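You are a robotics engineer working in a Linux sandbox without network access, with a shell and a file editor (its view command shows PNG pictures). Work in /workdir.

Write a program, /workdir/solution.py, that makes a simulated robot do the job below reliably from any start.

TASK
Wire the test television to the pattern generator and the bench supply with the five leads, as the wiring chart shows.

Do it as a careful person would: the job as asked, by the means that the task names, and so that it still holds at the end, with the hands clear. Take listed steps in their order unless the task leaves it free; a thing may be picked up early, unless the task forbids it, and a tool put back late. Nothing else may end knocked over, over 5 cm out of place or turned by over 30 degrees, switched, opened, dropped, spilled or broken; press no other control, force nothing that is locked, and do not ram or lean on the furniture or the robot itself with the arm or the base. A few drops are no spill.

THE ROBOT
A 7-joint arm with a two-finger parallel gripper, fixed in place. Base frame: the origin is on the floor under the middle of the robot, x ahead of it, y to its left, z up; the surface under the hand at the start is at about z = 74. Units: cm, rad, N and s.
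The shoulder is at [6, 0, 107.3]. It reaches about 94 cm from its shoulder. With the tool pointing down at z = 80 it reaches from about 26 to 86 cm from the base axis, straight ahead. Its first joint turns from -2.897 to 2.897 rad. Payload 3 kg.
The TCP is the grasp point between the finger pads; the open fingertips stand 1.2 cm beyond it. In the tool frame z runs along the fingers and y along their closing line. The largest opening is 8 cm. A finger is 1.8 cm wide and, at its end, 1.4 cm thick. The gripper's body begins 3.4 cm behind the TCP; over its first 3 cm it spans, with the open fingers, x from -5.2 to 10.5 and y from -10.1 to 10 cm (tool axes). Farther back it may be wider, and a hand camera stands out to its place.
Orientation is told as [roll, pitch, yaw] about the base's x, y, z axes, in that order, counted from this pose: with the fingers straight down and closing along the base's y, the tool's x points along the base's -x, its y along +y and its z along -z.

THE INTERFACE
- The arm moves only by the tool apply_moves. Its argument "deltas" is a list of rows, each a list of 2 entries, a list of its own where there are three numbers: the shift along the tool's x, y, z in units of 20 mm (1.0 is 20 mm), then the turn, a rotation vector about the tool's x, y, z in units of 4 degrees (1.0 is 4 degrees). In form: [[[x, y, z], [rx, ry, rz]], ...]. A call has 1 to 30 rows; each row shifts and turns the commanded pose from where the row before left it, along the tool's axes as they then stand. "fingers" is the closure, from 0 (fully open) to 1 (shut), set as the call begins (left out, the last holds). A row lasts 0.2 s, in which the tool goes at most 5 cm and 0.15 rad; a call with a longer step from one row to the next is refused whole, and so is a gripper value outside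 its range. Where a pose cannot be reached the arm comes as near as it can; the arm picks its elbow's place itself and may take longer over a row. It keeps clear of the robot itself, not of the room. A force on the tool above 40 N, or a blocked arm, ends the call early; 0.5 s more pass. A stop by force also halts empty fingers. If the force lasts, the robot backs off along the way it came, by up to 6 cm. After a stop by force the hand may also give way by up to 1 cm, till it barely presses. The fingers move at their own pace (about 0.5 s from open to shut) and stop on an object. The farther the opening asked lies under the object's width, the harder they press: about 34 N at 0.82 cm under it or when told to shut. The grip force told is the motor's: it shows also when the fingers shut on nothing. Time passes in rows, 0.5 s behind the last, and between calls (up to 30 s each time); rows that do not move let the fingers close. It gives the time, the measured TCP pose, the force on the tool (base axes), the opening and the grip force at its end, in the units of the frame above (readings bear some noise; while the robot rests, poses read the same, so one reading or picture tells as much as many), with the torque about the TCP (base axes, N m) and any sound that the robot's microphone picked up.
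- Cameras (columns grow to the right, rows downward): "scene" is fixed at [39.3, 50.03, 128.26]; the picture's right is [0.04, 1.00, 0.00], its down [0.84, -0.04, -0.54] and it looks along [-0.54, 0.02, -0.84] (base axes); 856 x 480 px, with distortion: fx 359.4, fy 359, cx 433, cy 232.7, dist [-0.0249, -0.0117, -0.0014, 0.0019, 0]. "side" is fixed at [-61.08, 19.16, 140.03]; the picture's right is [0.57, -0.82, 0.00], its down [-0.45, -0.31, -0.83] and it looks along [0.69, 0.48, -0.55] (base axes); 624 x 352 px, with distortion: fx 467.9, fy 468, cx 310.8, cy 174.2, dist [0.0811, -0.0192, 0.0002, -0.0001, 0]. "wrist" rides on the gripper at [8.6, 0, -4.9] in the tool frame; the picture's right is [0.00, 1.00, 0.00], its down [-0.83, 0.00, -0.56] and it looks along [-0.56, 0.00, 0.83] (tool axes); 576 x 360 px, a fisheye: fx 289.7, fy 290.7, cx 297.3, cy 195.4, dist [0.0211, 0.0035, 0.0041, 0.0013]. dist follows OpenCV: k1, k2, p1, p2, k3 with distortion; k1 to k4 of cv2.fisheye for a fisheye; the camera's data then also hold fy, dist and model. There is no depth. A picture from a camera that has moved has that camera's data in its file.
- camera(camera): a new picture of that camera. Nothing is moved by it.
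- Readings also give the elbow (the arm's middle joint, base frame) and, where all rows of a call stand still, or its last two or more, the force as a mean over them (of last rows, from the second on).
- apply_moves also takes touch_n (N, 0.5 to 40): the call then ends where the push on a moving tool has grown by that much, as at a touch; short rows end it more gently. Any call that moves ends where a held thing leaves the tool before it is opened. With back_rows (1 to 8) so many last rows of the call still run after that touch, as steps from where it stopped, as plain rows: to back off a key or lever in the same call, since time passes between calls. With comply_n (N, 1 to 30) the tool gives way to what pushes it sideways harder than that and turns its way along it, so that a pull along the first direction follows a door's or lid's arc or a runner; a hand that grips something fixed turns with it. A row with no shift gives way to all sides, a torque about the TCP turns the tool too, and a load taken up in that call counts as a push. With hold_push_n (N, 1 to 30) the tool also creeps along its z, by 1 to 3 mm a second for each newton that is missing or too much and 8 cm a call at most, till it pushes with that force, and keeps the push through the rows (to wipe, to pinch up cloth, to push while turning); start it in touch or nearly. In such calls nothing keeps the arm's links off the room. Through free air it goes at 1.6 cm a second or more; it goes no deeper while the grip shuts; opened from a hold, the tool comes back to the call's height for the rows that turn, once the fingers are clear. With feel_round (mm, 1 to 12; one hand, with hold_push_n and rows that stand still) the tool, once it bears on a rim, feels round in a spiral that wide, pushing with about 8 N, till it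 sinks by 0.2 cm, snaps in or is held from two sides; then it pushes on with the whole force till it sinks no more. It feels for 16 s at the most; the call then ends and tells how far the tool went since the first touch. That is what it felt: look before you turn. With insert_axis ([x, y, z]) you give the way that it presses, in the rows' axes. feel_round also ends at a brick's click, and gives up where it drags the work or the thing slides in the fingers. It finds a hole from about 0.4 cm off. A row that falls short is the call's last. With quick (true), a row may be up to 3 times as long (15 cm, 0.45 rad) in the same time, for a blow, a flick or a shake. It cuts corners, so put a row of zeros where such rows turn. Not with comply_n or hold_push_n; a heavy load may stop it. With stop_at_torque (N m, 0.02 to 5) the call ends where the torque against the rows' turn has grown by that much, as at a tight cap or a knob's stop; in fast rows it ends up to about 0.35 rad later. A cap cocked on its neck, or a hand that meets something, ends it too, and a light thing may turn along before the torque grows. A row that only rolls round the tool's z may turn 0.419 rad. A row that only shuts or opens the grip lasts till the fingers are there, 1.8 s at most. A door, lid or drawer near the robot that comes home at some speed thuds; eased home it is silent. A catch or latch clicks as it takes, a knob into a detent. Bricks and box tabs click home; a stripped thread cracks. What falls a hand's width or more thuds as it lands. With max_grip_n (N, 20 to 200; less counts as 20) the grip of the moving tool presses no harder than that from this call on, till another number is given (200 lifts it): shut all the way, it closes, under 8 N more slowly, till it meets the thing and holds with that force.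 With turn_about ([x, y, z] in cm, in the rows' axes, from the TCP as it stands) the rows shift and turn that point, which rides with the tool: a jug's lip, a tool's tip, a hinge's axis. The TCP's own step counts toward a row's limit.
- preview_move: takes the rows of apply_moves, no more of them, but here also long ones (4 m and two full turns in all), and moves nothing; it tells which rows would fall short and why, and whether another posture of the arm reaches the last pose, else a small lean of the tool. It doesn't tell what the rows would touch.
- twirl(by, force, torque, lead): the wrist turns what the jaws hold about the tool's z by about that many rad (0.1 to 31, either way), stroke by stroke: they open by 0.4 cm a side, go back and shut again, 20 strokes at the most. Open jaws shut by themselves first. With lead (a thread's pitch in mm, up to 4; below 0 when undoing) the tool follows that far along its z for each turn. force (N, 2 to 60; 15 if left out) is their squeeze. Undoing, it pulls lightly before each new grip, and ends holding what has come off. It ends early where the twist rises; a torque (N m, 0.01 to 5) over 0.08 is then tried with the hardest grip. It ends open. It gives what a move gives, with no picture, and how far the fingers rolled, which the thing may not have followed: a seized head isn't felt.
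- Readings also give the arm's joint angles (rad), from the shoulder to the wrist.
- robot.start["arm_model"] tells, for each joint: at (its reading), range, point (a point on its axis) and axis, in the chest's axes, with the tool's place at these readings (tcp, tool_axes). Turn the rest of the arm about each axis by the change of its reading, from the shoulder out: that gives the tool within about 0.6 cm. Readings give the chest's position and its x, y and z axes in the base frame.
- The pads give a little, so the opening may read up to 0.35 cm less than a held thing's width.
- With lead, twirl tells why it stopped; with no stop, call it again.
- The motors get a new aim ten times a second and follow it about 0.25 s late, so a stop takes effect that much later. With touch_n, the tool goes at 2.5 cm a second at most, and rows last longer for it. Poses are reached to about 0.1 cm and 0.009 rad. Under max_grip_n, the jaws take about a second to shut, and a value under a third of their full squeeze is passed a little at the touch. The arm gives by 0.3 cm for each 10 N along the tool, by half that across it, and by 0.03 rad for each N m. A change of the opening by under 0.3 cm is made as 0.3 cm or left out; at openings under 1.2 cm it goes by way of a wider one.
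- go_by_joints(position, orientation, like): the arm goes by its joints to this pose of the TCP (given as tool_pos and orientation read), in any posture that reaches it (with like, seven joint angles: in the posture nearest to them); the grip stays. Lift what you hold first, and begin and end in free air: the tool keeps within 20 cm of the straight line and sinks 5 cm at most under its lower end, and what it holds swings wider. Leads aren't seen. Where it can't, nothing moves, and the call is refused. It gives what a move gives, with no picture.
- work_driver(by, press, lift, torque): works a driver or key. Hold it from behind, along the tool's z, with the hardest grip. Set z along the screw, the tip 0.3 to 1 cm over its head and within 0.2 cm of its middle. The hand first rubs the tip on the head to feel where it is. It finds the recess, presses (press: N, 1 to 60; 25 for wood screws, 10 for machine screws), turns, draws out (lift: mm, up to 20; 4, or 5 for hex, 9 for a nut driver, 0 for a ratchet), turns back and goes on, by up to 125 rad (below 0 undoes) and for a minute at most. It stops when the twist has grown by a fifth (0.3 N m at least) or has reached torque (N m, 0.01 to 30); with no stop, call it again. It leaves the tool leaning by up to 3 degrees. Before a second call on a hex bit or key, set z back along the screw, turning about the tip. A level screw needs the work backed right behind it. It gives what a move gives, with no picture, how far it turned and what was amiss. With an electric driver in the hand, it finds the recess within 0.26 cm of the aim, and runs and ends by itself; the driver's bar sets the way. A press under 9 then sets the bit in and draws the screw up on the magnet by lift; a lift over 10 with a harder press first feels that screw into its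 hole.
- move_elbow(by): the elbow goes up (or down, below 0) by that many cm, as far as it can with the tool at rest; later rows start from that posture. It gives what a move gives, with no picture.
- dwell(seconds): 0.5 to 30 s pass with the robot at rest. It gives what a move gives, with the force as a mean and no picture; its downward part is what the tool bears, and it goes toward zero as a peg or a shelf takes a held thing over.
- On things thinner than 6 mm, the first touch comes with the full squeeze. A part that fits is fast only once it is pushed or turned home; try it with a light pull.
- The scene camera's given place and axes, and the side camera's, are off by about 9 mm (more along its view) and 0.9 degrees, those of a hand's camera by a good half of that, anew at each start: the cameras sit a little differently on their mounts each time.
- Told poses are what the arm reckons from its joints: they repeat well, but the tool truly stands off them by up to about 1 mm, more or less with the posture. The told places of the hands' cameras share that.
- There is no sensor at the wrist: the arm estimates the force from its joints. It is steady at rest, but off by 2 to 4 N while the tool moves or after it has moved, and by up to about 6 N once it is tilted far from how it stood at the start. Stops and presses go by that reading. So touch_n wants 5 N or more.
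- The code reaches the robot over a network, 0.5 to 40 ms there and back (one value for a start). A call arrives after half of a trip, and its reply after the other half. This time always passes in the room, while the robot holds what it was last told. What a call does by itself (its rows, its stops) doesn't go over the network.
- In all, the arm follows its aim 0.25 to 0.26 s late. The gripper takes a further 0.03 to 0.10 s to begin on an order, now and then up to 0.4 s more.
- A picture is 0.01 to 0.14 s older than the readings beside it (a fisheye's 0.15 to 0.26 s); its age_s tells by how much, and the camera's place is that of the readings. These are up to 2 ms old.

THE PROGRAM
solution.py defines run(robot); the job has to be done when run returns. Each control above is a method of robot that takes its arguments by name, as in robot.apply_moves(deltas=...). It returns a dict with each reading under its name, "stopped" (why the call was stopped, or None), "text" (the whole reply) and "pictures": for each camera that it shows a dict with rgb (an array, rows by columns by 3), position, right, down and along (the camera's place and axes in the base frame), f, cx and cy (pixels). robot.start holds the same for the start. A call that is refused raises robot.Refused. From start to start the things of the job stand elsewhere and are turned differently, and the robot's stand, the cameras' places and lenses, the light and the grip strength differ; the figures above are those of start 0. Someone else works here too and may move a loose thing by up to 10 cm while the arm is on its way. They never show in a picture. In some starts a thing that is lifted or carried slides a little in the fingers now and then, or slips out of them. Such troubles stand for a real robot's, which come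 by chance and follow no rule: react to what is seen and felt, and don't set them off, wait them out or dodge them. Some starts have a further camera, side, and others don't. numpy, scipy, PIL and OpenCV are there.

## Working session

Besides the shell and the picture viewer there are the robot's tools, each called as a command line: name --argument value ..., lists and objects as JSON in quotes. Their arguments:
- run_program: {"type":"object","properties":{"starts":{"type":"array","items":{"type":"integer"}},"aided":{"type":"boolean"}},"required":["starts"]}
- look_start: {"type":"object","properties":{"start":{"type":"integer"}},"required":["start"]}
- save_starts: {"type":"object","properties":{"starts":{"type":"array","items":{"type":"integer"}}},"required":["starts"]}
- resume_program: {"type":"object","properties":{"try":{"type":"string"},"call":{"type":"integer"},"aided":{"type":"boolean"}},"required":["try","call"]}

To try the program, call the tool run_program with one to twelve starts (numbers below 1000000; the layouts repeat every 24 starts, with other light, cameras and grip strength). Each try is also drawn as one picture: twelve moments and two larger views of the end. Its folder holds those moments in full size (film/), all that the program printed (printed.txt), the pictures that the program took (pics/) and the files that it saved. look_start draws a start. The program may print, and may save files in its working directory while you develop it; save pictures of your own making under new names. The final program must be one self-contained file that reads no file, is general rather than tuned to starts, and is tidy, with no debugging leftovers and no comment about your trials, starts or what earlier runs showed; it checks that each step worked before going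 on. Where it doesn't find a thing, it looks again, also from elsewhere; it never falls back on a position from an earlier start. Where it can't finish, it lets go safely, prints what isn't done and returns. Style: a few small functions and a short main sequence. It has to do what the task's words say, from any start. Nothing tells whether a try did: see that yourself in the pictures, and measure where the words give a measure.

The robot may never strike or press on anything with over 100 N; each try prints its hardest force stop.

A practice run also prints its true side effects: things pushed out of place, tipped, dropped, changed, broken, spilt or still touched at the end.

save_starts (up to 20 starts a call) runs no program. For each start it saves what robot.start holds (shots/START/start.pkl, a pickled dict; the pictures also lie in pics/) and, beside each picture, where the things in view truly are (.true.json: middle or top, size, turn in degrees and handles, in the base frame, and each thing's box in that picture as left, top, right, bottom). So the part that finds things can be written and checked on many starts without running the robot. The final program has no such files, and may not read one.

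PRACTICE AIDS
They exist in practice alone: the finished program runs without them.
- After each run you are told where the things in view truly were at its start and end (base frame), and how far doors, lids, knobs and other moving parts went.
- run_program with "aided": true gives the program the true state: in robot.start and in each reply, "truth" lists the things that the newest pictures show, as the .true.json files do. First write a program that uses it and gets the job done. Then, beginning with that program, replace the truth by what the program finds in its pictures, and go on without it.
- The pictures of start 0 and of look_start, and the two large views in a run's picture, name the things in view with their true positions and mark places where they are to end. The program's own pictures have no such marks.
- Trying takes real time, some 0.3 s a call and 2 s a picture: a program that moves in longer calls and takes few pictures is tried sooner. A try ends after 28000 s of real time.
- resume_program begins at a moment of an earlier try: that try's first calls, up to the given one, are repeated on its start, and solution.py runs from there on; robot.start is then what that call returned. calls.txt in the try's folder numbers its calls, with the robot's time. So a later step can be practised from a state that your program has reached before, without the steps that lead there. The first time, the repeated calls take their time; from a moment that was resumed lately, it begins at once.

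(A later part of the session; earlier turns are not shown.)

View /workdir/v/scene_0.png

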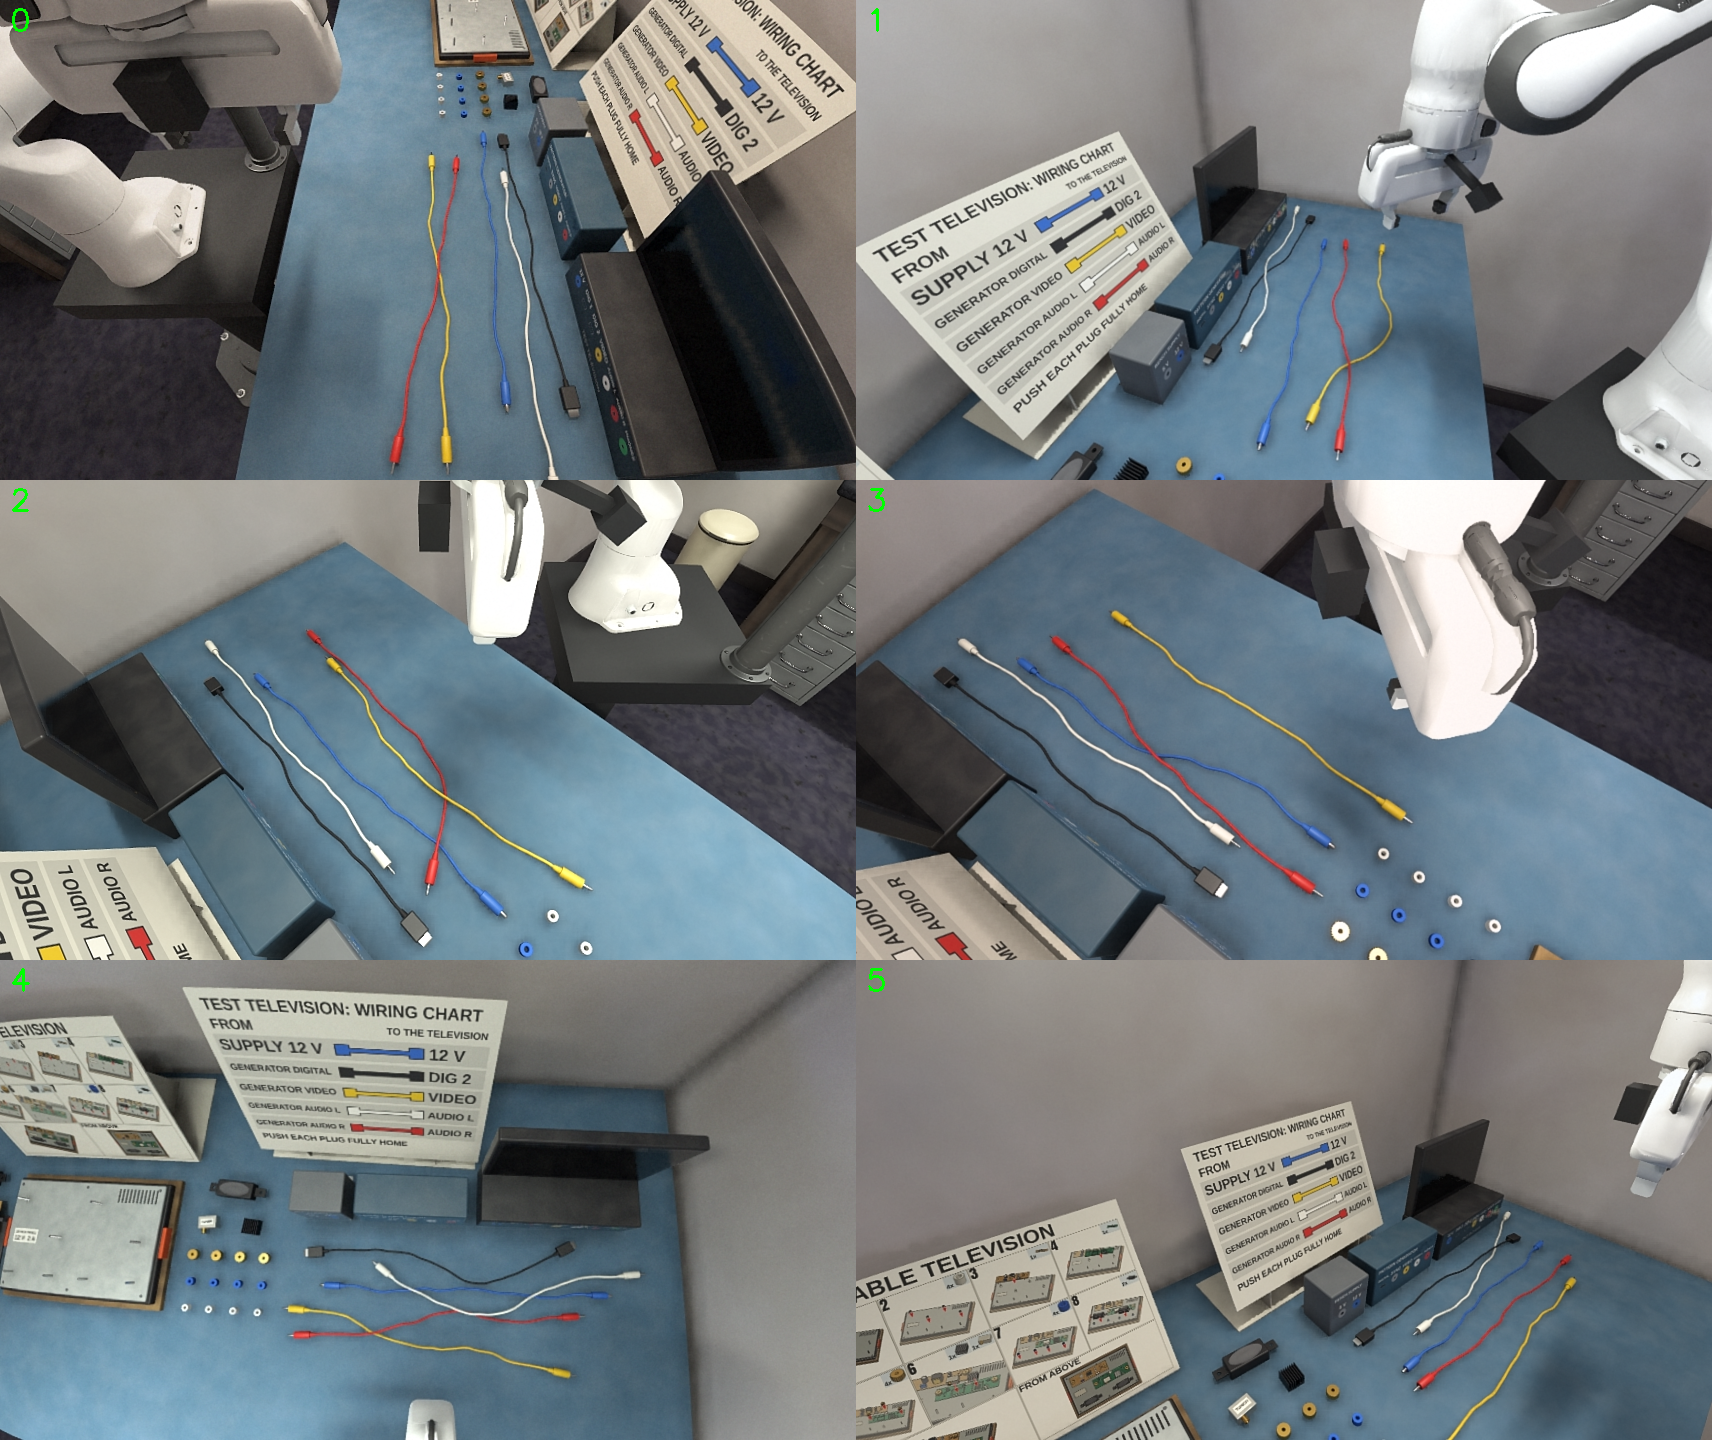

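View /workdir/v/scene_6.png

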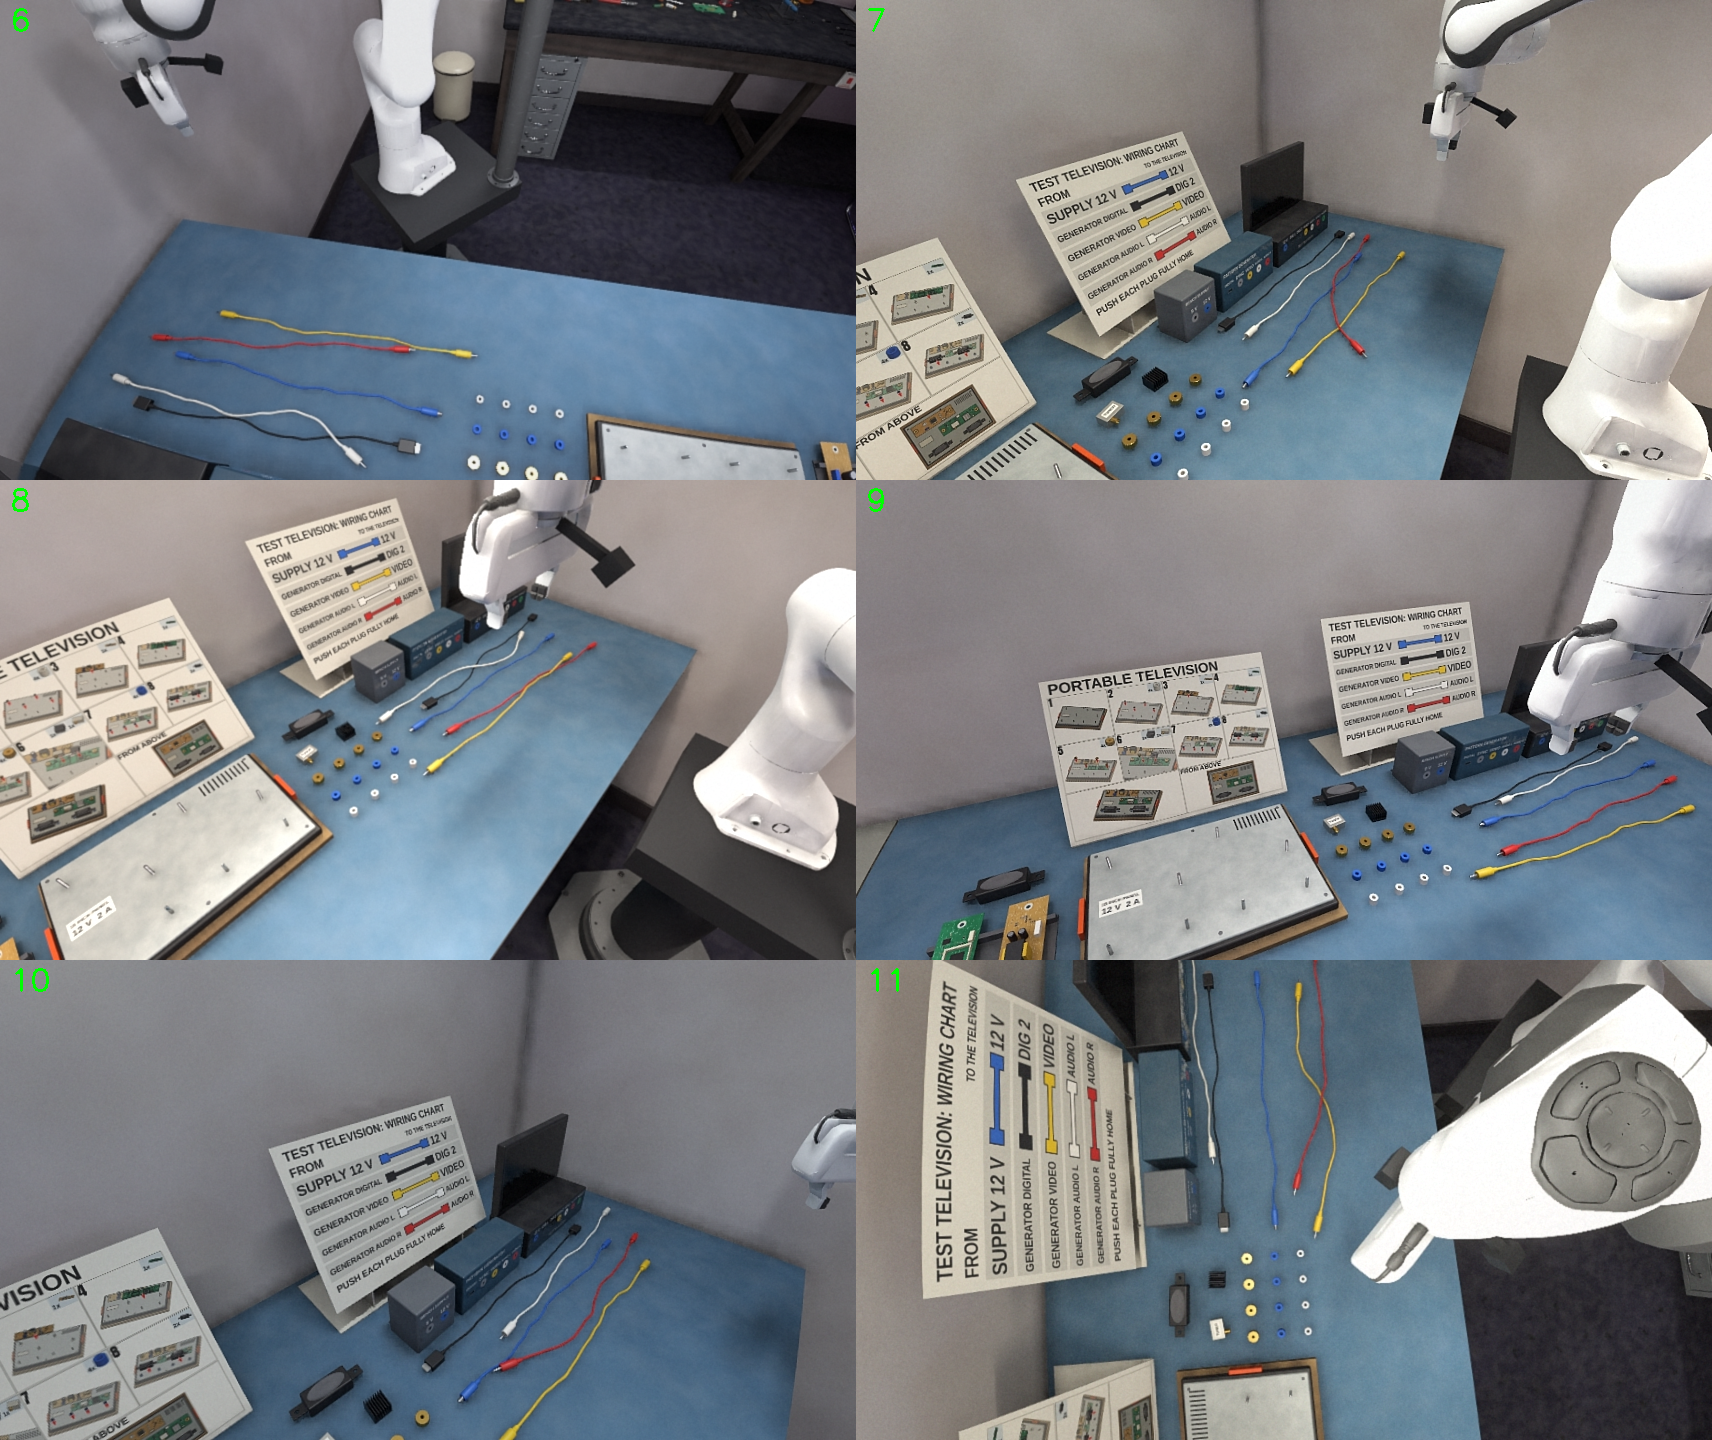

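View /workdir/v/side_0.png

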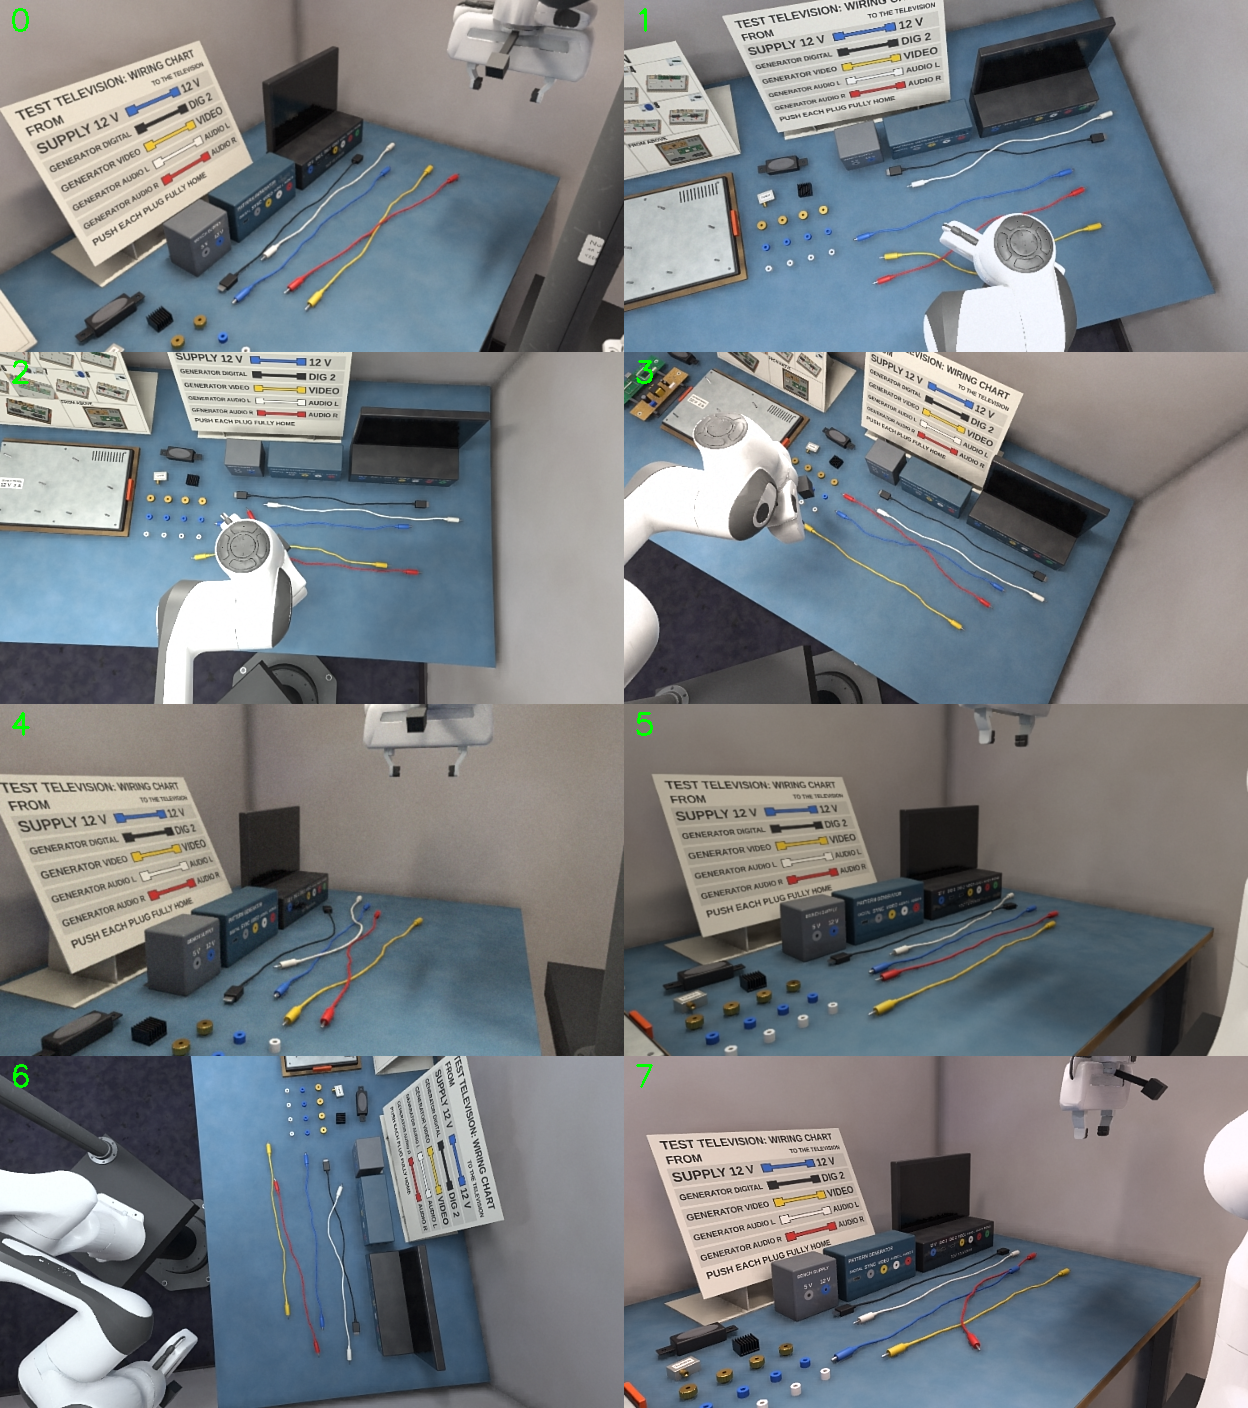

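View /workdir/v/side_8.png

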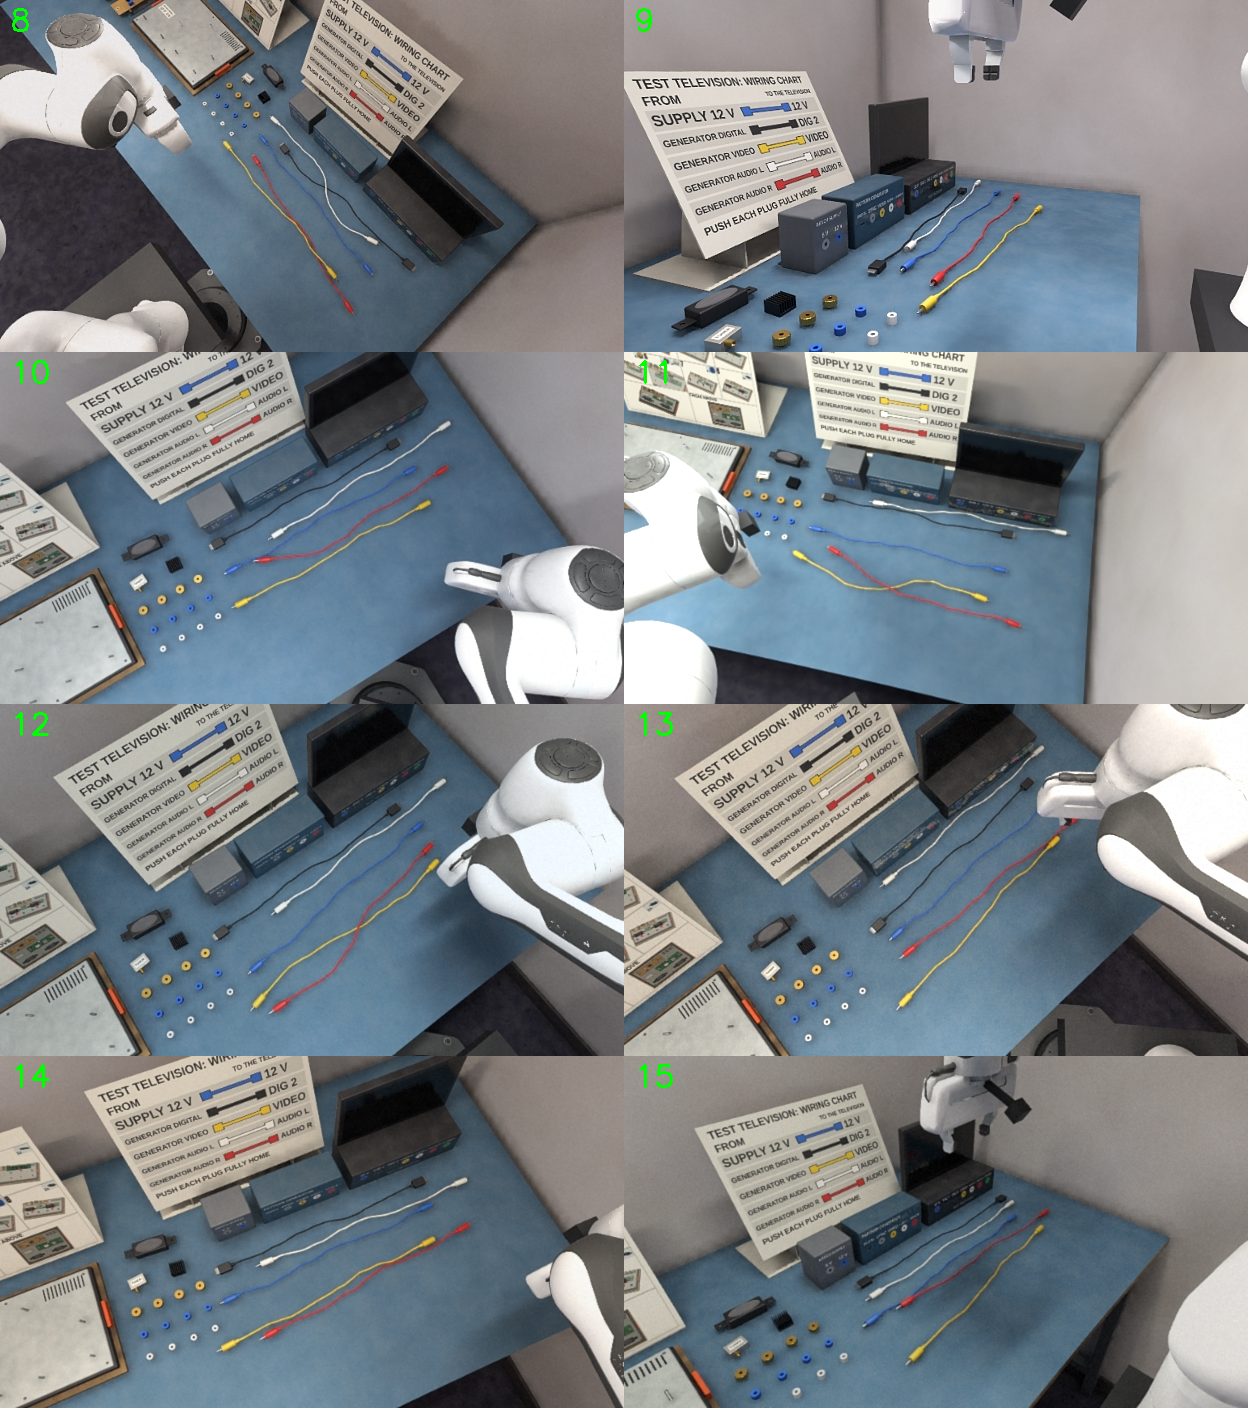

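View /workdir/v/side_16.png

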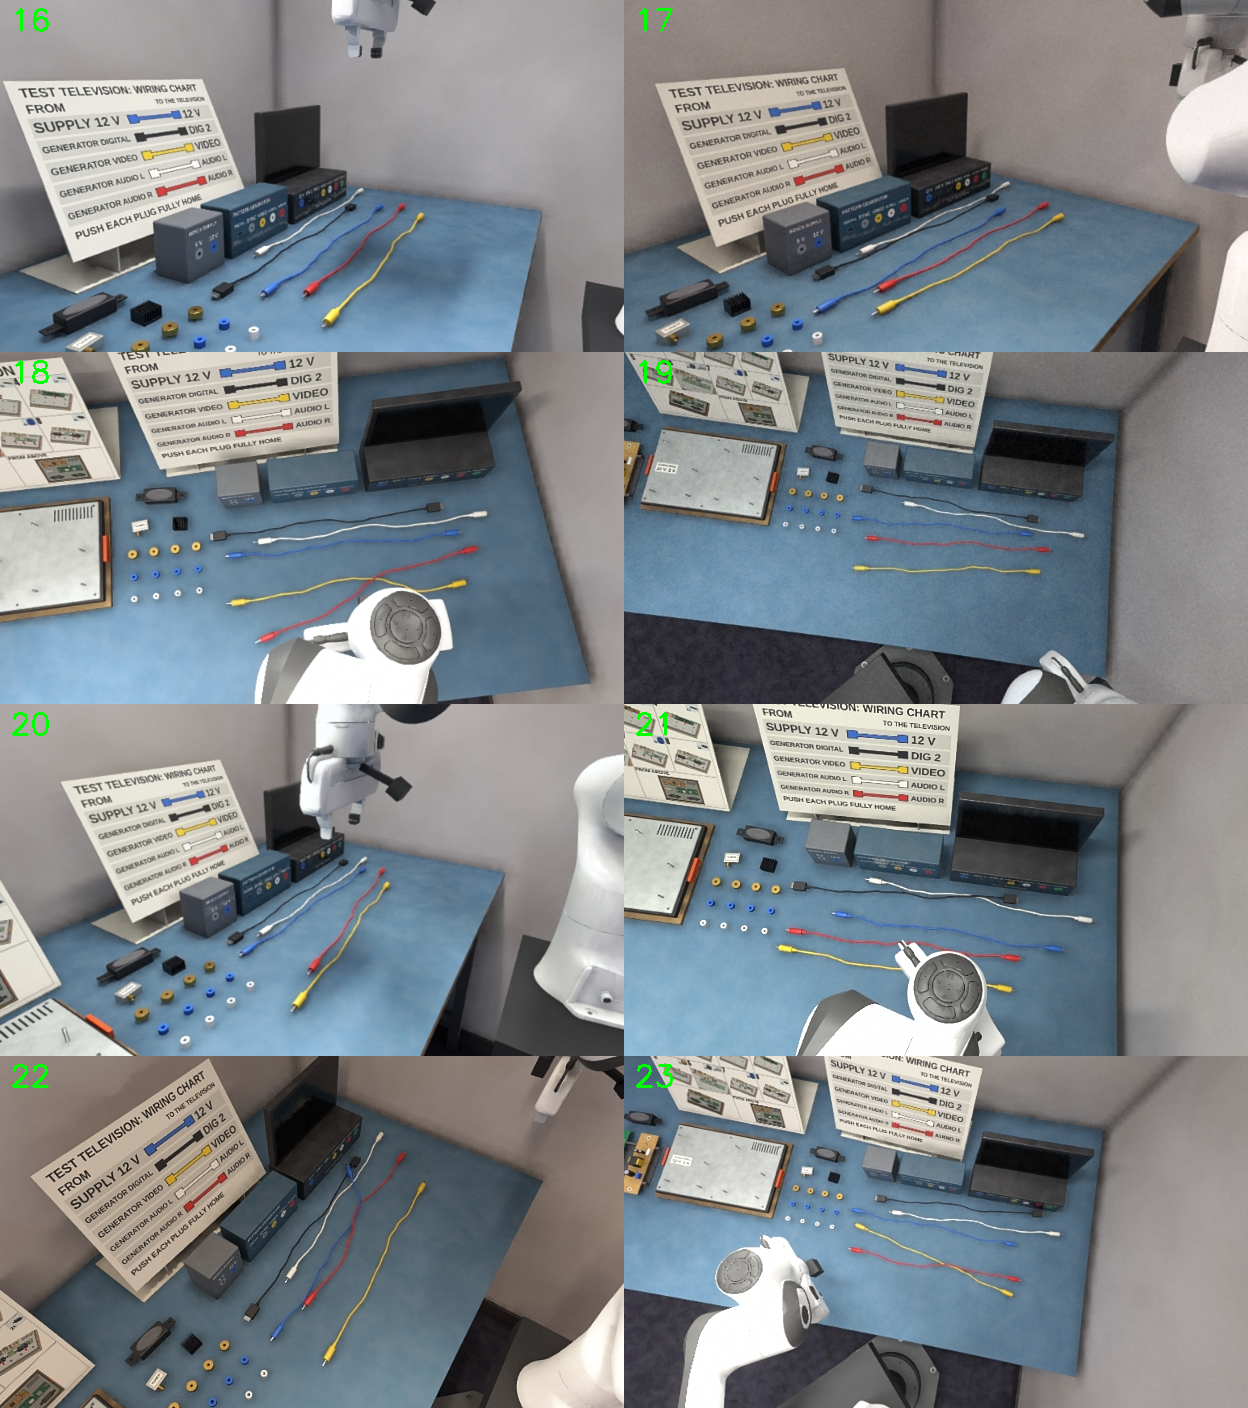

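```bash
cd /workdir; python3 -c "
import json,glob
import numpy as np
names=set()
for i in range(24):
    T={}
    for f in glob.glob(f'shots/{i}/pics/*.true.json'):
        for t in json.load(open(f))['things']:
            names.add(t['name'])
            if 'plug' in t['name']: T[(t['name'],tuple(t['centre']))]=t
    print(i,' '.join(f\"{k[0][:3]}({k[1][0]:.0f},{k[1][1]:.0f},{k[1][2]:.1f},{t['yaw']:.0f})\" for k,t in sorted(T.items())))
print(names)
"
```

```text
0 bla(-19,67,74.6,92) bla(32,69,74.6,-88) blu(-20,63,74.6,87) blu(31,60,74.6,-93) red(-12,57,74.6,83) red(38,45,74.6,-103) whi(-8,66,74.6,89) whi(43,65,74.6,-91) yel(-13,52,74.6,89) yel(38,52,74.6,-90)
1 bla(50,56,74.6,41) bla(83,18,74.6,-140) blu(33,54,74.6,48) blu(71,20,74.6,-132) red(27,45,74.6,49) red(68,16,74.6,-125) whi(50,50,74.6,46) whi(90,18,74.6,-128) yel(32,46,74.6,38) yel(62,9,74.6,-135)
2 bla(43,60,74.6,45) bla(79,24,74.6,-135) blu(33,57,74.6,47) blu(71,23,74.6,-133) red(41,54,74.6,-12) red(64,12,74.6,-137) whi(47,52,74.6,43) whi(82,15,74.6,-137) yel(22,54,74.6,58) yel(59,19,74.6,-138)
3 bla(47,58,74.6,45) bla(83,22,74.6,-135) blu(33,55,74.6,43) blu(71,22,74.6,-137) red(36,60,74.6,45) red(66,19,74.6,-140) whi(45,53,74.6,45) whi(81,16,74.6,-135) yel(23,54,74.6,42) yel(57,15,74.6,-138)
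4 bla(-18,67,74.6,98) bla(30,69,74.6,-61) blu(-14,60,74.7,90) blu(37,61,74.7,-90) red(-19,51,74.6,94) red(31,57,74.6,-84) whi(-5,64,74.7,-126) whi(43,65,74.6,97) yel(-21,56,74.6,88) yel(29,47,74.6,-101)
5 bla(66,-40,74.7,169) bla(69,11,74.6,-1) blu(60,9,74.6,0) blu(61,-42,74.6,-180) red(54,-41,74.6,177) red(57,10,74.6,-3) whi(64,1,74.6,-1) whi(72,-49,74.6,-169) yel(49,18,74.6,1) yel(51,-33,74.6,-179)
6 bla(41,57,74.6,46) bla(79,24,74.6,-137) blu(35,55,74.6,44) blu(70,18,74.6,-136) red(33,42,74.6,53) red(74,11,74.6,-127) whi(49,54,74.7,19) whi(82,16,74.6,-140) yel(23,50,74.6,46) yel(60,14,74.6,-134)
7 bla(68,-43,74.6,177) bla(70,8,74.6,-3) blu(57,18,74.6,1) blu(58,-33,74.6,-179) red(44,1,74.7,57) red(60,-45,74.6,-176) whi(64,-44,74.6,180) whi(64,8,74.6,0) yel(48,-39,74.6,176) yel(52,12,74.6,-4)
8 bla(64,18,74.6,-6) bla(68,-32,74.6,-175) blu(58,-26,74.6,177) blu(61,25,74.6,-3) red(47,-30,74.6,172) red(55,21,74.6,-9) whi(65,-21,74.6,-160) whi(68,28,74.6,5) yel(50,-20,74.7,178) yel(51,31,74.6,-2)
9 bla(65,10,74.6,4) bla(69,-41,74.6,-176) blu(60,-43,74.6,179) blu(60,8,74.6,-1) red(54,-41,74.6,180) red(54,10,74.6,0) whi(64,-0,74.6,5) whi(68,-51,74.6,-176) yel(46,-33,74.6,174) yel(52,18,74.6,-6)
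10 bla(43,64,74.6,45) bla(78,28,74.6,-135) blu(37,59,74.6,44) blu(73,22,74.6,-136) red(42,52,74.6,21) red(75,14,74.6,-131) whi(49,50,74.6,48) whi(87,16,74.6,-132) yel(30,54,74.6,42) yel(65,16,74.6,-137)
11 bla(34,70,74.6,45) bla(70,34,74.6,-135) blu(27,63,74.6,44) blu(62,27,74.6,-136) red(28,55,74.6,27) red(57,14,74.6,-144) whi(45,61,74.6,48) whi(83,26,74.6,-135) yel(20,59,74.6,27) yel(54,23,74.6,-144)
12 bla(67,23,74.6,2) bla(68,-28,74.6,-178) blu(56,21,74.6,6) blu(62,-30,74.6,-174) red(46,21,74.6,-2) red(56,-28,74.6,-170) whi(64,9,74.6,4) whi(67,-42,74.6,-176) yel(50,24,74.6,14) yel(52,-27,74.6,-169)
13 bla(34,64,74.6,49) bla(72,30,74.6,-131) blu(32,59,74.6,46) blu(69,24,74.6,-134) red(28,56,74.6,43) red(63,19,74.6,-138) whi(44,63,74.6,47) whi(82,27,74.6,-133) yel(17,56,74.6,51) yel(57,24,74.6,-131)
14 bla(67,17,74.6,2) bla(68,-34,74.6,-178) blu(60,18,74.6,3) blu(62,-33,74.6,-177) red(49,13,74.6,5) red(54,-38,74.6,-175) whi(64,-44,74.6,180) whi(64,8,74.6,0) yel(50,22,74.6,4) yel(54,-29,74.6,-176)
15 bla(67,-43,74.6,179) bla(68,8,74.6,-1) blu(58,14,74.6,1) blu(59,-37,74.6,-179) red(54,-46,74.6,177) red(57,6,74.6,-3) whi(63,9,74.6,0) whi(64,-43,74.6,-180) yel(45,14,74.6,6) yel(50,-38,74.6,-174)
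16 bla(66,20,74.6,1) bla(67,-30,74.6,-179) blu(60,17,74.6,1) blu(60,-34,74.6,-179) red(54,14,74.6,2) red(56,-38,74.6,-178) whi(70,5,74.6,1) whi(71,-46,74.6,-179) yel(47,20,74.6,2) yel(49,-32,74.6,-178)
17 bla(68,-40,74.6,178) bla(69,11,74.6,-1) blu(60,18,74.6,1) blu(61,-33,74.6,-179) red(55,-44,74.6,178) red(57,8,74.6,-2) whi(70,1,74.6,2) whi(70,-50,74.6,-179) yel(49,-39,74.6,176) yel(53,12,74.6,-4)
18 bla(67,13,74.6,1) bla(67,-38,74.6,-179) blu(61,-42,74.6,179) blu(62,9,74.6,-1) red(42,4,74.6,15) red(56,-45,74.6,-171) whi(64,-49,74.6,-180) whi(64,2,74.6,0) yel(49,-41,74.7,-173) yel(51,10,74.7,0)
19 bla(41,63,74.6,42) bla(75,26,74.6,-138) blu(34,58,74.6,47) blu(71,23,74.6,-133) red(33,50,74.6,49) red(72,16,74.6,-131) whi(49,52,74.6,42) whi(83,14,74.6,-138) yel(26,45,74.6,52) yel(66,13,74.6,-128)
20 bla(68,23,74.6,1) bla(69,-28,74.6,-179) blu(61,-26,74.6,178) blu(62,25,74.6,-2) red(48,22,74.6,8) red(56,-29,74.6,-172) whi(64,-34,74.6,-180) whi(64,18,74.6,0) yel(45,32,74.6,6) yel(50,-20,74.6,-174)
21 bla(35,67,74.6,47) bla(73,34,74.7,-134) blu(39,55,74.6,44) blu(74,18,74.6,-136) red(28,58,74.6,46) red(65,22,74.6,-134) whi(50,57,74.6,42) whi(84,19,74.6,-138) yel(24,56,74.6,43) yel(59,18,74.6,-137)
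22 bla(65,19,74.6,5) bla(69,-32,74.7,-176) blu(58,20,74.6,1) blu(68,-28,75.3,-132) red(56,10,74.6,-2) red(60,-41,74.6,-177) whi(63,7,74.6,5) whi(68,-44,74.6,-175) yel(46,18,74.6,4) yel(50,-34,74.6,-176)
23 bla(44,58,74.6,50) bla(83,25,74.6,-130) blu(35,59,74.6,43) blu(70,22,74.6,-137) red(28,48,74.6,44) red(65,12,74.6,-136) whi(46,51,74.6,48) whi(84,17,74.6,-132) yel(33,54,74.6,31) yel(60,10,74.6,-147)
{'yellow video lead', 'red audio lead', 'white spacer', 'blue power lead', 'white audio plug', 'red audio plug', 'black digital lead', 'yellow video plug', 'blue power plug', 'white audio lead', 'black digital plug'}
```

```bash
cd /workdir; mkdir -p dev; cat > dev/base.py <<'EOF'
import time, pickle
import numpy as np, cv2
from scipy.spatial.transform import Rotation as Rot
R0 = np.diag([-1.0, 1.0, -1.0])
def rot_of(rpy): return Rot.from_euler('xyz', rpy).as_matrix() @ R0
def tool_rot(yaw, tilt=0.0, roll=0.0): return Rot.from_euler('xyz', [roll, -tilt, yaw]).as_matrix() @ R0
class Arm:
    def __init__(s, robot):
        s.r = robot; s.take(robot.start); s.log=[]
    def take(s, rep):
        s.rep = rep; s.p = np.array(rep['tool_pos'], float); s.R = rot_of(rep['orientation']); return rep
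    def rows(s, p, R, step=3.0, turn=0.12):
        rv = Rot.from_matrix(s.R.T @ R).as_rotvec(); d = np.asarray(p) - s.p
        n = max(1, int(np.ceil(max(np.linalg.norm(d)/step, np.linalg.norm(rv)/turn))))
        out = []
        for i in range(n):
            Ri = s.R @ Rot.from_rotvec(rv*i/n).as_matrix()
            out.append([(Ri.T @ d / n / 2).tolist(), (np.degrees(rv)/n/4).tolist()])
        return out
    def go(s, p, R=None, step=3.0, **kw):
        R = s.R if R is None else R
        rows = s.rows(p, R, step)
        t=time.time()
        for i in range(0, len(rows), 30):
            rep = s.take(s.r.apply_moves(deltas=rows[i:i+30], **kw))
            if rep['stopped']: break
        print('go', np.round(p,2), '->', s.p, rep['orientation'], 'F', rep['force'], 'stop', rep['stopped'], 'pics', list(rep.get('pictures',{})), 'clk', rep['clock'], 'dt %.1f'%(time.time()-t), 'gap', rep['finger_gap'])
        return rep
    def shot(s, cam='wrist', tag=''):
        t=time.time()
        rep = s.r.camera(camera=cam)
        pic = rep['pictures'][cam]
        s.log.append(dict(tag=tag, cam=cam, pic=pic, p=s.p.copy(), R=s.R.copy(), truth=rep.get('truth'), gap=s.rep['finger_gap']))
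        print('shot', len(s.log)-1, cam, tag, 'dt %.1f'%(time.time()-t))
        return pic
    def save(s): pickle.dump(s.log, open('log.pkl','wb'))
EOF
cat > dev/e1.py <<'EOF'
def run(robot):
    a = Arm(robot)
    print([m for m in dir(robot) if not m.startswith('_')])
    rep = a.go([55,0,100], tool_rot(0))
    print(rep['text']); print(rep.keys())
    a.shot()
    a.go([55,-25,100], tool_rot(0)); a.shot()
    for y in (-42,-34,-26,-18,-8,0,8):
        a.go([69,y,86], tool_rot(0,0.5)); r=a.shot()
    print(robot.camera(camera='wrist')['text'])
    a.go([69,11,82], tool_rot(0,0.0)); a.shot()
    a.go([69,11,79], tool_rot(0,0.0)); a.shot(); a.shot('side'); a.shot('scene')
    a.go([69,11,84], tool_rot(0,0.0))
    a.go([69,11,82], tool_rot(np.pi/2,0.0)); a.shot(); a.shot('side')
    a.go([69,11,86], tool_rot(np.pi/2,0.0))
    a.save()
EOF
cat dev/base.py dev/e1.py > solution.py
```

```text
(no output)
```

run_program --starts '[5]' --aided true

```text
start 5: the program ran to its end; ended at 24 s after 30 calls; force stops 2, the hardest at 47 N; side effects: hk supply is still touched; picture: runs/003_start5/film.png
truly, at the start (base frame, cm): blue power lead middle [60.5, -16.2, 74.3]; blue power plug middle [60.4, 9.3, 74.6], turned 0.0 degrees; blue power plug middle [60.8, -41.7, 74.6], turned -180.0 degrees; black digital lead middle [68.3, -14.3, 74.3]; black digital plug middle [69.1, 11.1, 74.6], turned -1.0 degrees; black digital plug middle [66.0, -39.7, 74.7], turned 169.0 degrees; yellow video lead middle [50.1, -7.3, 74.3]; yellow video plug middle [49.4, 18.4, 74.6], turned 1.0 degrees; yellow video plug middle [50.8, -33.0, 74.6], turned -179.0 degrees; white audio lead middle [66.0, -24.2, 74.3]; white audio plug middle [63.8, 1.3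, 74.6], turned -1.0 degrees; white audio plug middle [71.9, -49.2, 74.6], turned -169.0 degrees; red audio lead middle [55.6, -15.3, 74.3]; red audio plug middle [57.1, 10.4, 74.6], turned -3.0 degrees; red audio plug middle [54.3, -40.9, 74.6], turned 177.0 degrees
truly, at the end (base frame, cm): blue power lead middle [60.5, -16.2, 74.3]; blue power plug middle [60.4, 9.3, 74.6], turned 0.0 degrees; blue power plug middle [60.8, -41.7, 74.6], turned -180.0 degrees; black digital lead middle [68.3, -14.3, 74.3]; black digital plug middle [69.1, 11.1, 74.6], turned -1.0 degrees; black digital plug middle [66.0, -39.7, 74.7], turned 169.0 degrees; yellow video lead middle [50.1, -7.3, 74.3]; yellow video plug middle [49.4, 18.4, 74.6], turned 1.0 degrees; yellow video plug middle [50.8, -33.0, 74.6], turned -179.0 degrees; white audio lead middle [66.0, -24.2, 74.3]; white audio plug middle [63.8, 1.3, 74.6], turned -1.0 degrees; white audio plug middle [71.9, -49.2, 74.6], turned -169.0 degrees; red audio lead middle [55.6, -15.3, 74.3]; red audio plug middle [57.1, 10.4, 74.6], turned -3.0 degrees; red audio plug middle [54.3, -40.9, 74.6], turned 177.0 degrees; brass thumb nut middle [64.9, 23.1, 74.7], turned 90.0 degrees
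, 0.0, 1.0]]
dict_keys(['stopped', 'text', 'clock', 'tool_pos', 'orientation', 'force', 'wrist_torque', 'finger_gap', 'finger_force', 'joint angles', 'elbow', "joints allow a turn about the tool's z of", 'chest position', 'chest axes', 'truth', 'pictures'])
shot 0 wrist  dt 0.9
go [ 55 -25 100] -> [ 54.88 -25.02  99.92] [0.0, -0.003, 0.002] F [-1.2, 1.5, 0.9] stop None pics [] clk 4.3 dt 0.9 gap 7.99
shot 1 wrist  dt 0.7
go [ 69 -42  86] -> [ 69.09 -41.92  86.01] [0.003, -0.501, -0.004] F [-1.0, 1.1, -0.7] stop None pics [] clk 7.4 dt 1.1 gap 7.99
shot 2 wrist  dt 1.1
go [ 69 -34  86] -> [ 68.88 -34.14  86.02] [0.003, -0.501, -0.005] F [-1.4, 0.1, 0.4] stop None pics [] clk 9.3 dt 0.6 gap 7.99
shot 3 wrist  dt 0.7
go [ 69 -26  86] -> [ 69.03 -26.04  85.95] [-0.007, -0.497, 0.005] F [-0.3, -0.1, -0.1] stop None pics [] clk 10.4 dt 0.4 gap 7.99
shot 4 wrist  dt 0.7
go [ 69 -18  86] -> [ 68.95 -17.93  85.96] [0.002, -0.504, 0.002] F [-0.4, 0.0, 1.0] stop None pics [] clk 11.7 dt 0.5 gap 7.99
shot 5 wrist  dt 0.7
go [69 -8 86] -> [68.98 -8.1  86.11] [0.0, -0.497, 0.0] F [-1.4, -0.6, 0.0] stop None pics [] clk 13.0 dt 0.5 gap 7.99
shot 6 wrist  dt 0.9
go [69  0 86] -> [6.908e+01 4.000e-02 8.595e+01] [0.002, -0.497, 0.0] F [-2.3, -0.4, 0.9] stop None pics [] clk 14.3 dt 0.5 gap 7.99
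shot 7 wrist  dt 0.7
go [69  8 86] -> [68.98  7.96 85.98] [-0.003, -0.502, 0.002] F [-0.2, -0.8, -0.6] stop None pics [] clk 15.4 dt 0.4 gap 7.99
shot 8 wrist  dt 0.7
taken
go [69 11 82] -> [69.12 11.15 81.98] [-0.002, -0.005, -0.005] F [-3.1, 0.0, -1.5] stop None pics [] clk 17.7 dt 0.7 gap 7.99
shot 9 wrist  dt 0.8
go [69 11 79] -> [68.84 11.1  79.46] [0.003, 0.0, 0.003] F [0.6, 0.4, 0.0] stop stopped in row 1: the force on the tool passed its limit at 40 N (the readings are from after the stop); the commanded pose is now the measured one pics [] clk 18.7 dt 0.4 gap 7.99
shot 10 wrist  dt 0.9
shot 11 side  dt 0.4
shot 12 scene  dt 0.7
go [69 11 84] -> [69.03 10.99 84.05] [-0.002, 0.004, 0.003] F [0.4, 0.5, -0.1] stop None pics [] clk 19.6 dt 0.4 gap 7.99
go [69 11 82] -> [68.34 10.16 83.18] [-0.014, -0.007, 0.867] F [-5.0, -0.8, 2.3] stop stopped in row 10: the force on the tool passed its limit at 47 N (the readings are from after the stop); the commanded pose is now the measured one pics [] clk 22.3 dt 0.9 gap 7.96
shot 13 wrist  dt 0.9
shot 14 side  dt 0.4
go [69 11 86] -> [67.93  9.67 85.03] [0.049, 0.012, 1.534] F [-26.8, -22.6, -8.6] stop None pics [] clk 24.0 dt 0.7 gap 7.7
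```

```bash
cd /workdir; ls runs/003_start5 runs/003_start5/*/ ; head -30 runs/003_start5/printed.txt; cat runs/003_start5/calls.txt | head -5
cat > dev/mont.py <<'EOF'
import sys, cv2, numpy as np
def mont(ims, cols, out, scale=1.0, labels=None):
    h=max(i.shape[0] for i in ims); w=max(i.shape[1] for i in ims)
    rows=(len(ims)+cols-1)//cols
    M=np.zeros((rows*h,cols*w,3),np.uint8)
    for k,i in enumerate(ims):
        i=i.copy()
        if labels is not None: cv2.putText(i,str(labels[k]),(5,20),0,0.6,(0,255,0),2)
        M[k//cols*h:k//cols*h+i.shape[0],k%cols*w:k%cols*w+i.shape[1]]=i
    if scale!=1: M=cv2.resize(M,None,fx=scale,fy=scale,interpolation=cv2.INTER_CUBIC if scale>1 else cv2.INTER_AREA)
    cv2.imwrite(out,M)
if __name__=='__main__':
    import pickle
    L=pickle.load(open(sys.argv[1]+'/log.pkl','rb'))
    idx=eval(sys.argv[2]); cols=int(sys.argv[3]); sc=float(sys.argv[4]) if len(sys.argv)>4 else 1
    mont([L[i]['pic']['rgb'][...,::-1] for i in idx],cols,'v/m.png',sc,[f"{i} {L[i]['tag']}" for i in idx])
EOF
python3 dev/mont.py runs/003_start5 "range(12)" 3
```

```text
runs/003_start5:
calls.txt
film
film.png
log.pkl
pics
printed.txt
solution.py

runs/003_start5/film/:
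00_0s.png
01_7s.png
02_7s.png
03_13s.png
04_13s.png
05_19s.png
06_19s.png
07_19s.png
08_19s.png
09_24s.png
10_24s.png
11_24s.png

runs/003_start5/pics/:
000_scene.json
000_scene.png
000_side.json
000_side.png
000_wrist.json
000_wrist.png
002_wrist.json
002_wrist.png
004_wrist.json
004_wrist.png
007_wrist.json
007_wrist.png
009_wrist.json
009_wrist.png
011_wrist.json
011_wrist.png
013_wrist.json
013_wrist.png
016_wrist.json
016_wrist.png
018_wrist.json
018_wrist.png
020_wrist.json
020_wrist.png
021_wrist.json
021_wrist.png
023_wrist.json
023_wrist.png
026_wrist.json
026_wrist.png
027_side.json
027_side.png
028_scene.json
028_scene.png
031_wrist.json
031_wrist.png
032_side.json
032_side.png
['Refused', 'start']
go [ 55   0 100] -> [ 5.5080e+01 -7.0000e-02  1.0003e+02] [-0.002, 0.003, 0.002] F [0.8, -0.6, 0.2] stop None pics [] clk 1.8 dt 0.7 gap 7.99
clock: 1.8
tool_pos: [55.08, -0.07, 100.03]
orientation: [-0.002, 0.003, 0.002]
force: [0.8, -0.6, 0.2]
wrist_torque: [0.09, 0.15, -0.1]
finger_gap: 7.99
finger_force: 0.0
joint angles: [-0.007, -0.077, 0.005, 2.354, 0.0, 0.867, -0.002]
elbow: [11.81, 0.02, 139.4]
joints allow a turn about the tool's z of: [2.094, -3.665]
chest position: [-0.03, 0.01, 107.3]
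chest axes: [[1.0, 0.0, 0.0], [0.0, 1.0, 0.0], [0.0, 0.0, 1.0]]
dict_keys(['stopped', 'text', 'clock', 'tool_pos', 'orientation', 'force', 'wrist_torque', 'finger_gap', 'finger_force', 'joint angles', 'elbow', "joints allow a turn about the tool's z of", 'chest position', 'chest axes', 'truth', 'pictures'])
shot 0 wrist  dt 0.9
go [ 55 -25 100] -> [ 54.88 -25.02  99.92] [0.0, -0.003, 0.002] F [-1.2, 1.5, 0.9] stop None pics [] clk 4.3 dt 0.9 gap 7.99
shot 1 wrist  dt 0.7
go [ 69 -42  86] -> [ 69.09 -41.92  86.01] [0.003, -0.501, -0.004] F [-1.0, 1.1, -0.7] stop None pics [] clk 7.4 dt 1.1 gap 7.99
shot 2 wrist  dt 1.1
go [ 69 -34  86] -> [ 68.88 -34.14  86.02] [0.003, -0.501, -0.005] F [-1.4, 0.1, 0.4] stop None pics [] clk 9.3 dt 0.6 gap 7.99
shot 3 wrist  dt 0.7
go [ 69 -26  86] -> [ 69.03 -26.04  85.95] [-0.007, -0.497, 0.005] F [-0.3, -0.1, -0.1] stop None pics [] clk 10.4 dt 0.4 gap 7.99
shot 4 wrist  dt 0.7
go [ 69 -18  86] -> [ 68.95 -17.93  85.96] [0.002, -0.504, 0.002] F [-0.4, 0.0, 1.0] stop None pics [] clk 11.7 dt 0.5 gap 7.99
shot 5 wrist  dt 0.7
go [69 -8 86] -> [68.98 -8.1  86.11] [0.0, -0.497, 0.0] F [-1.4, -0.6, 0.0] stop None pics [] clk 13.0 dt 0.5 gap 7.99
shot 6 wrist  dt 0.9
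go [69  0 86] -> [6.908e+01 4.000e-02 8.595e+01] [0.002, -0.497, 0.0] F [-2.3, -0.4, 0.9] stop None pics [] clk 14.3 dt 0.5 gap 7.99
shot 7 wrist  dt 0.7
1 1.8 s apply_moves
2 1.8 s camera
3 4.3 s apply_moves
4 4.3 s camera
5 7.4 s apply_moves
```

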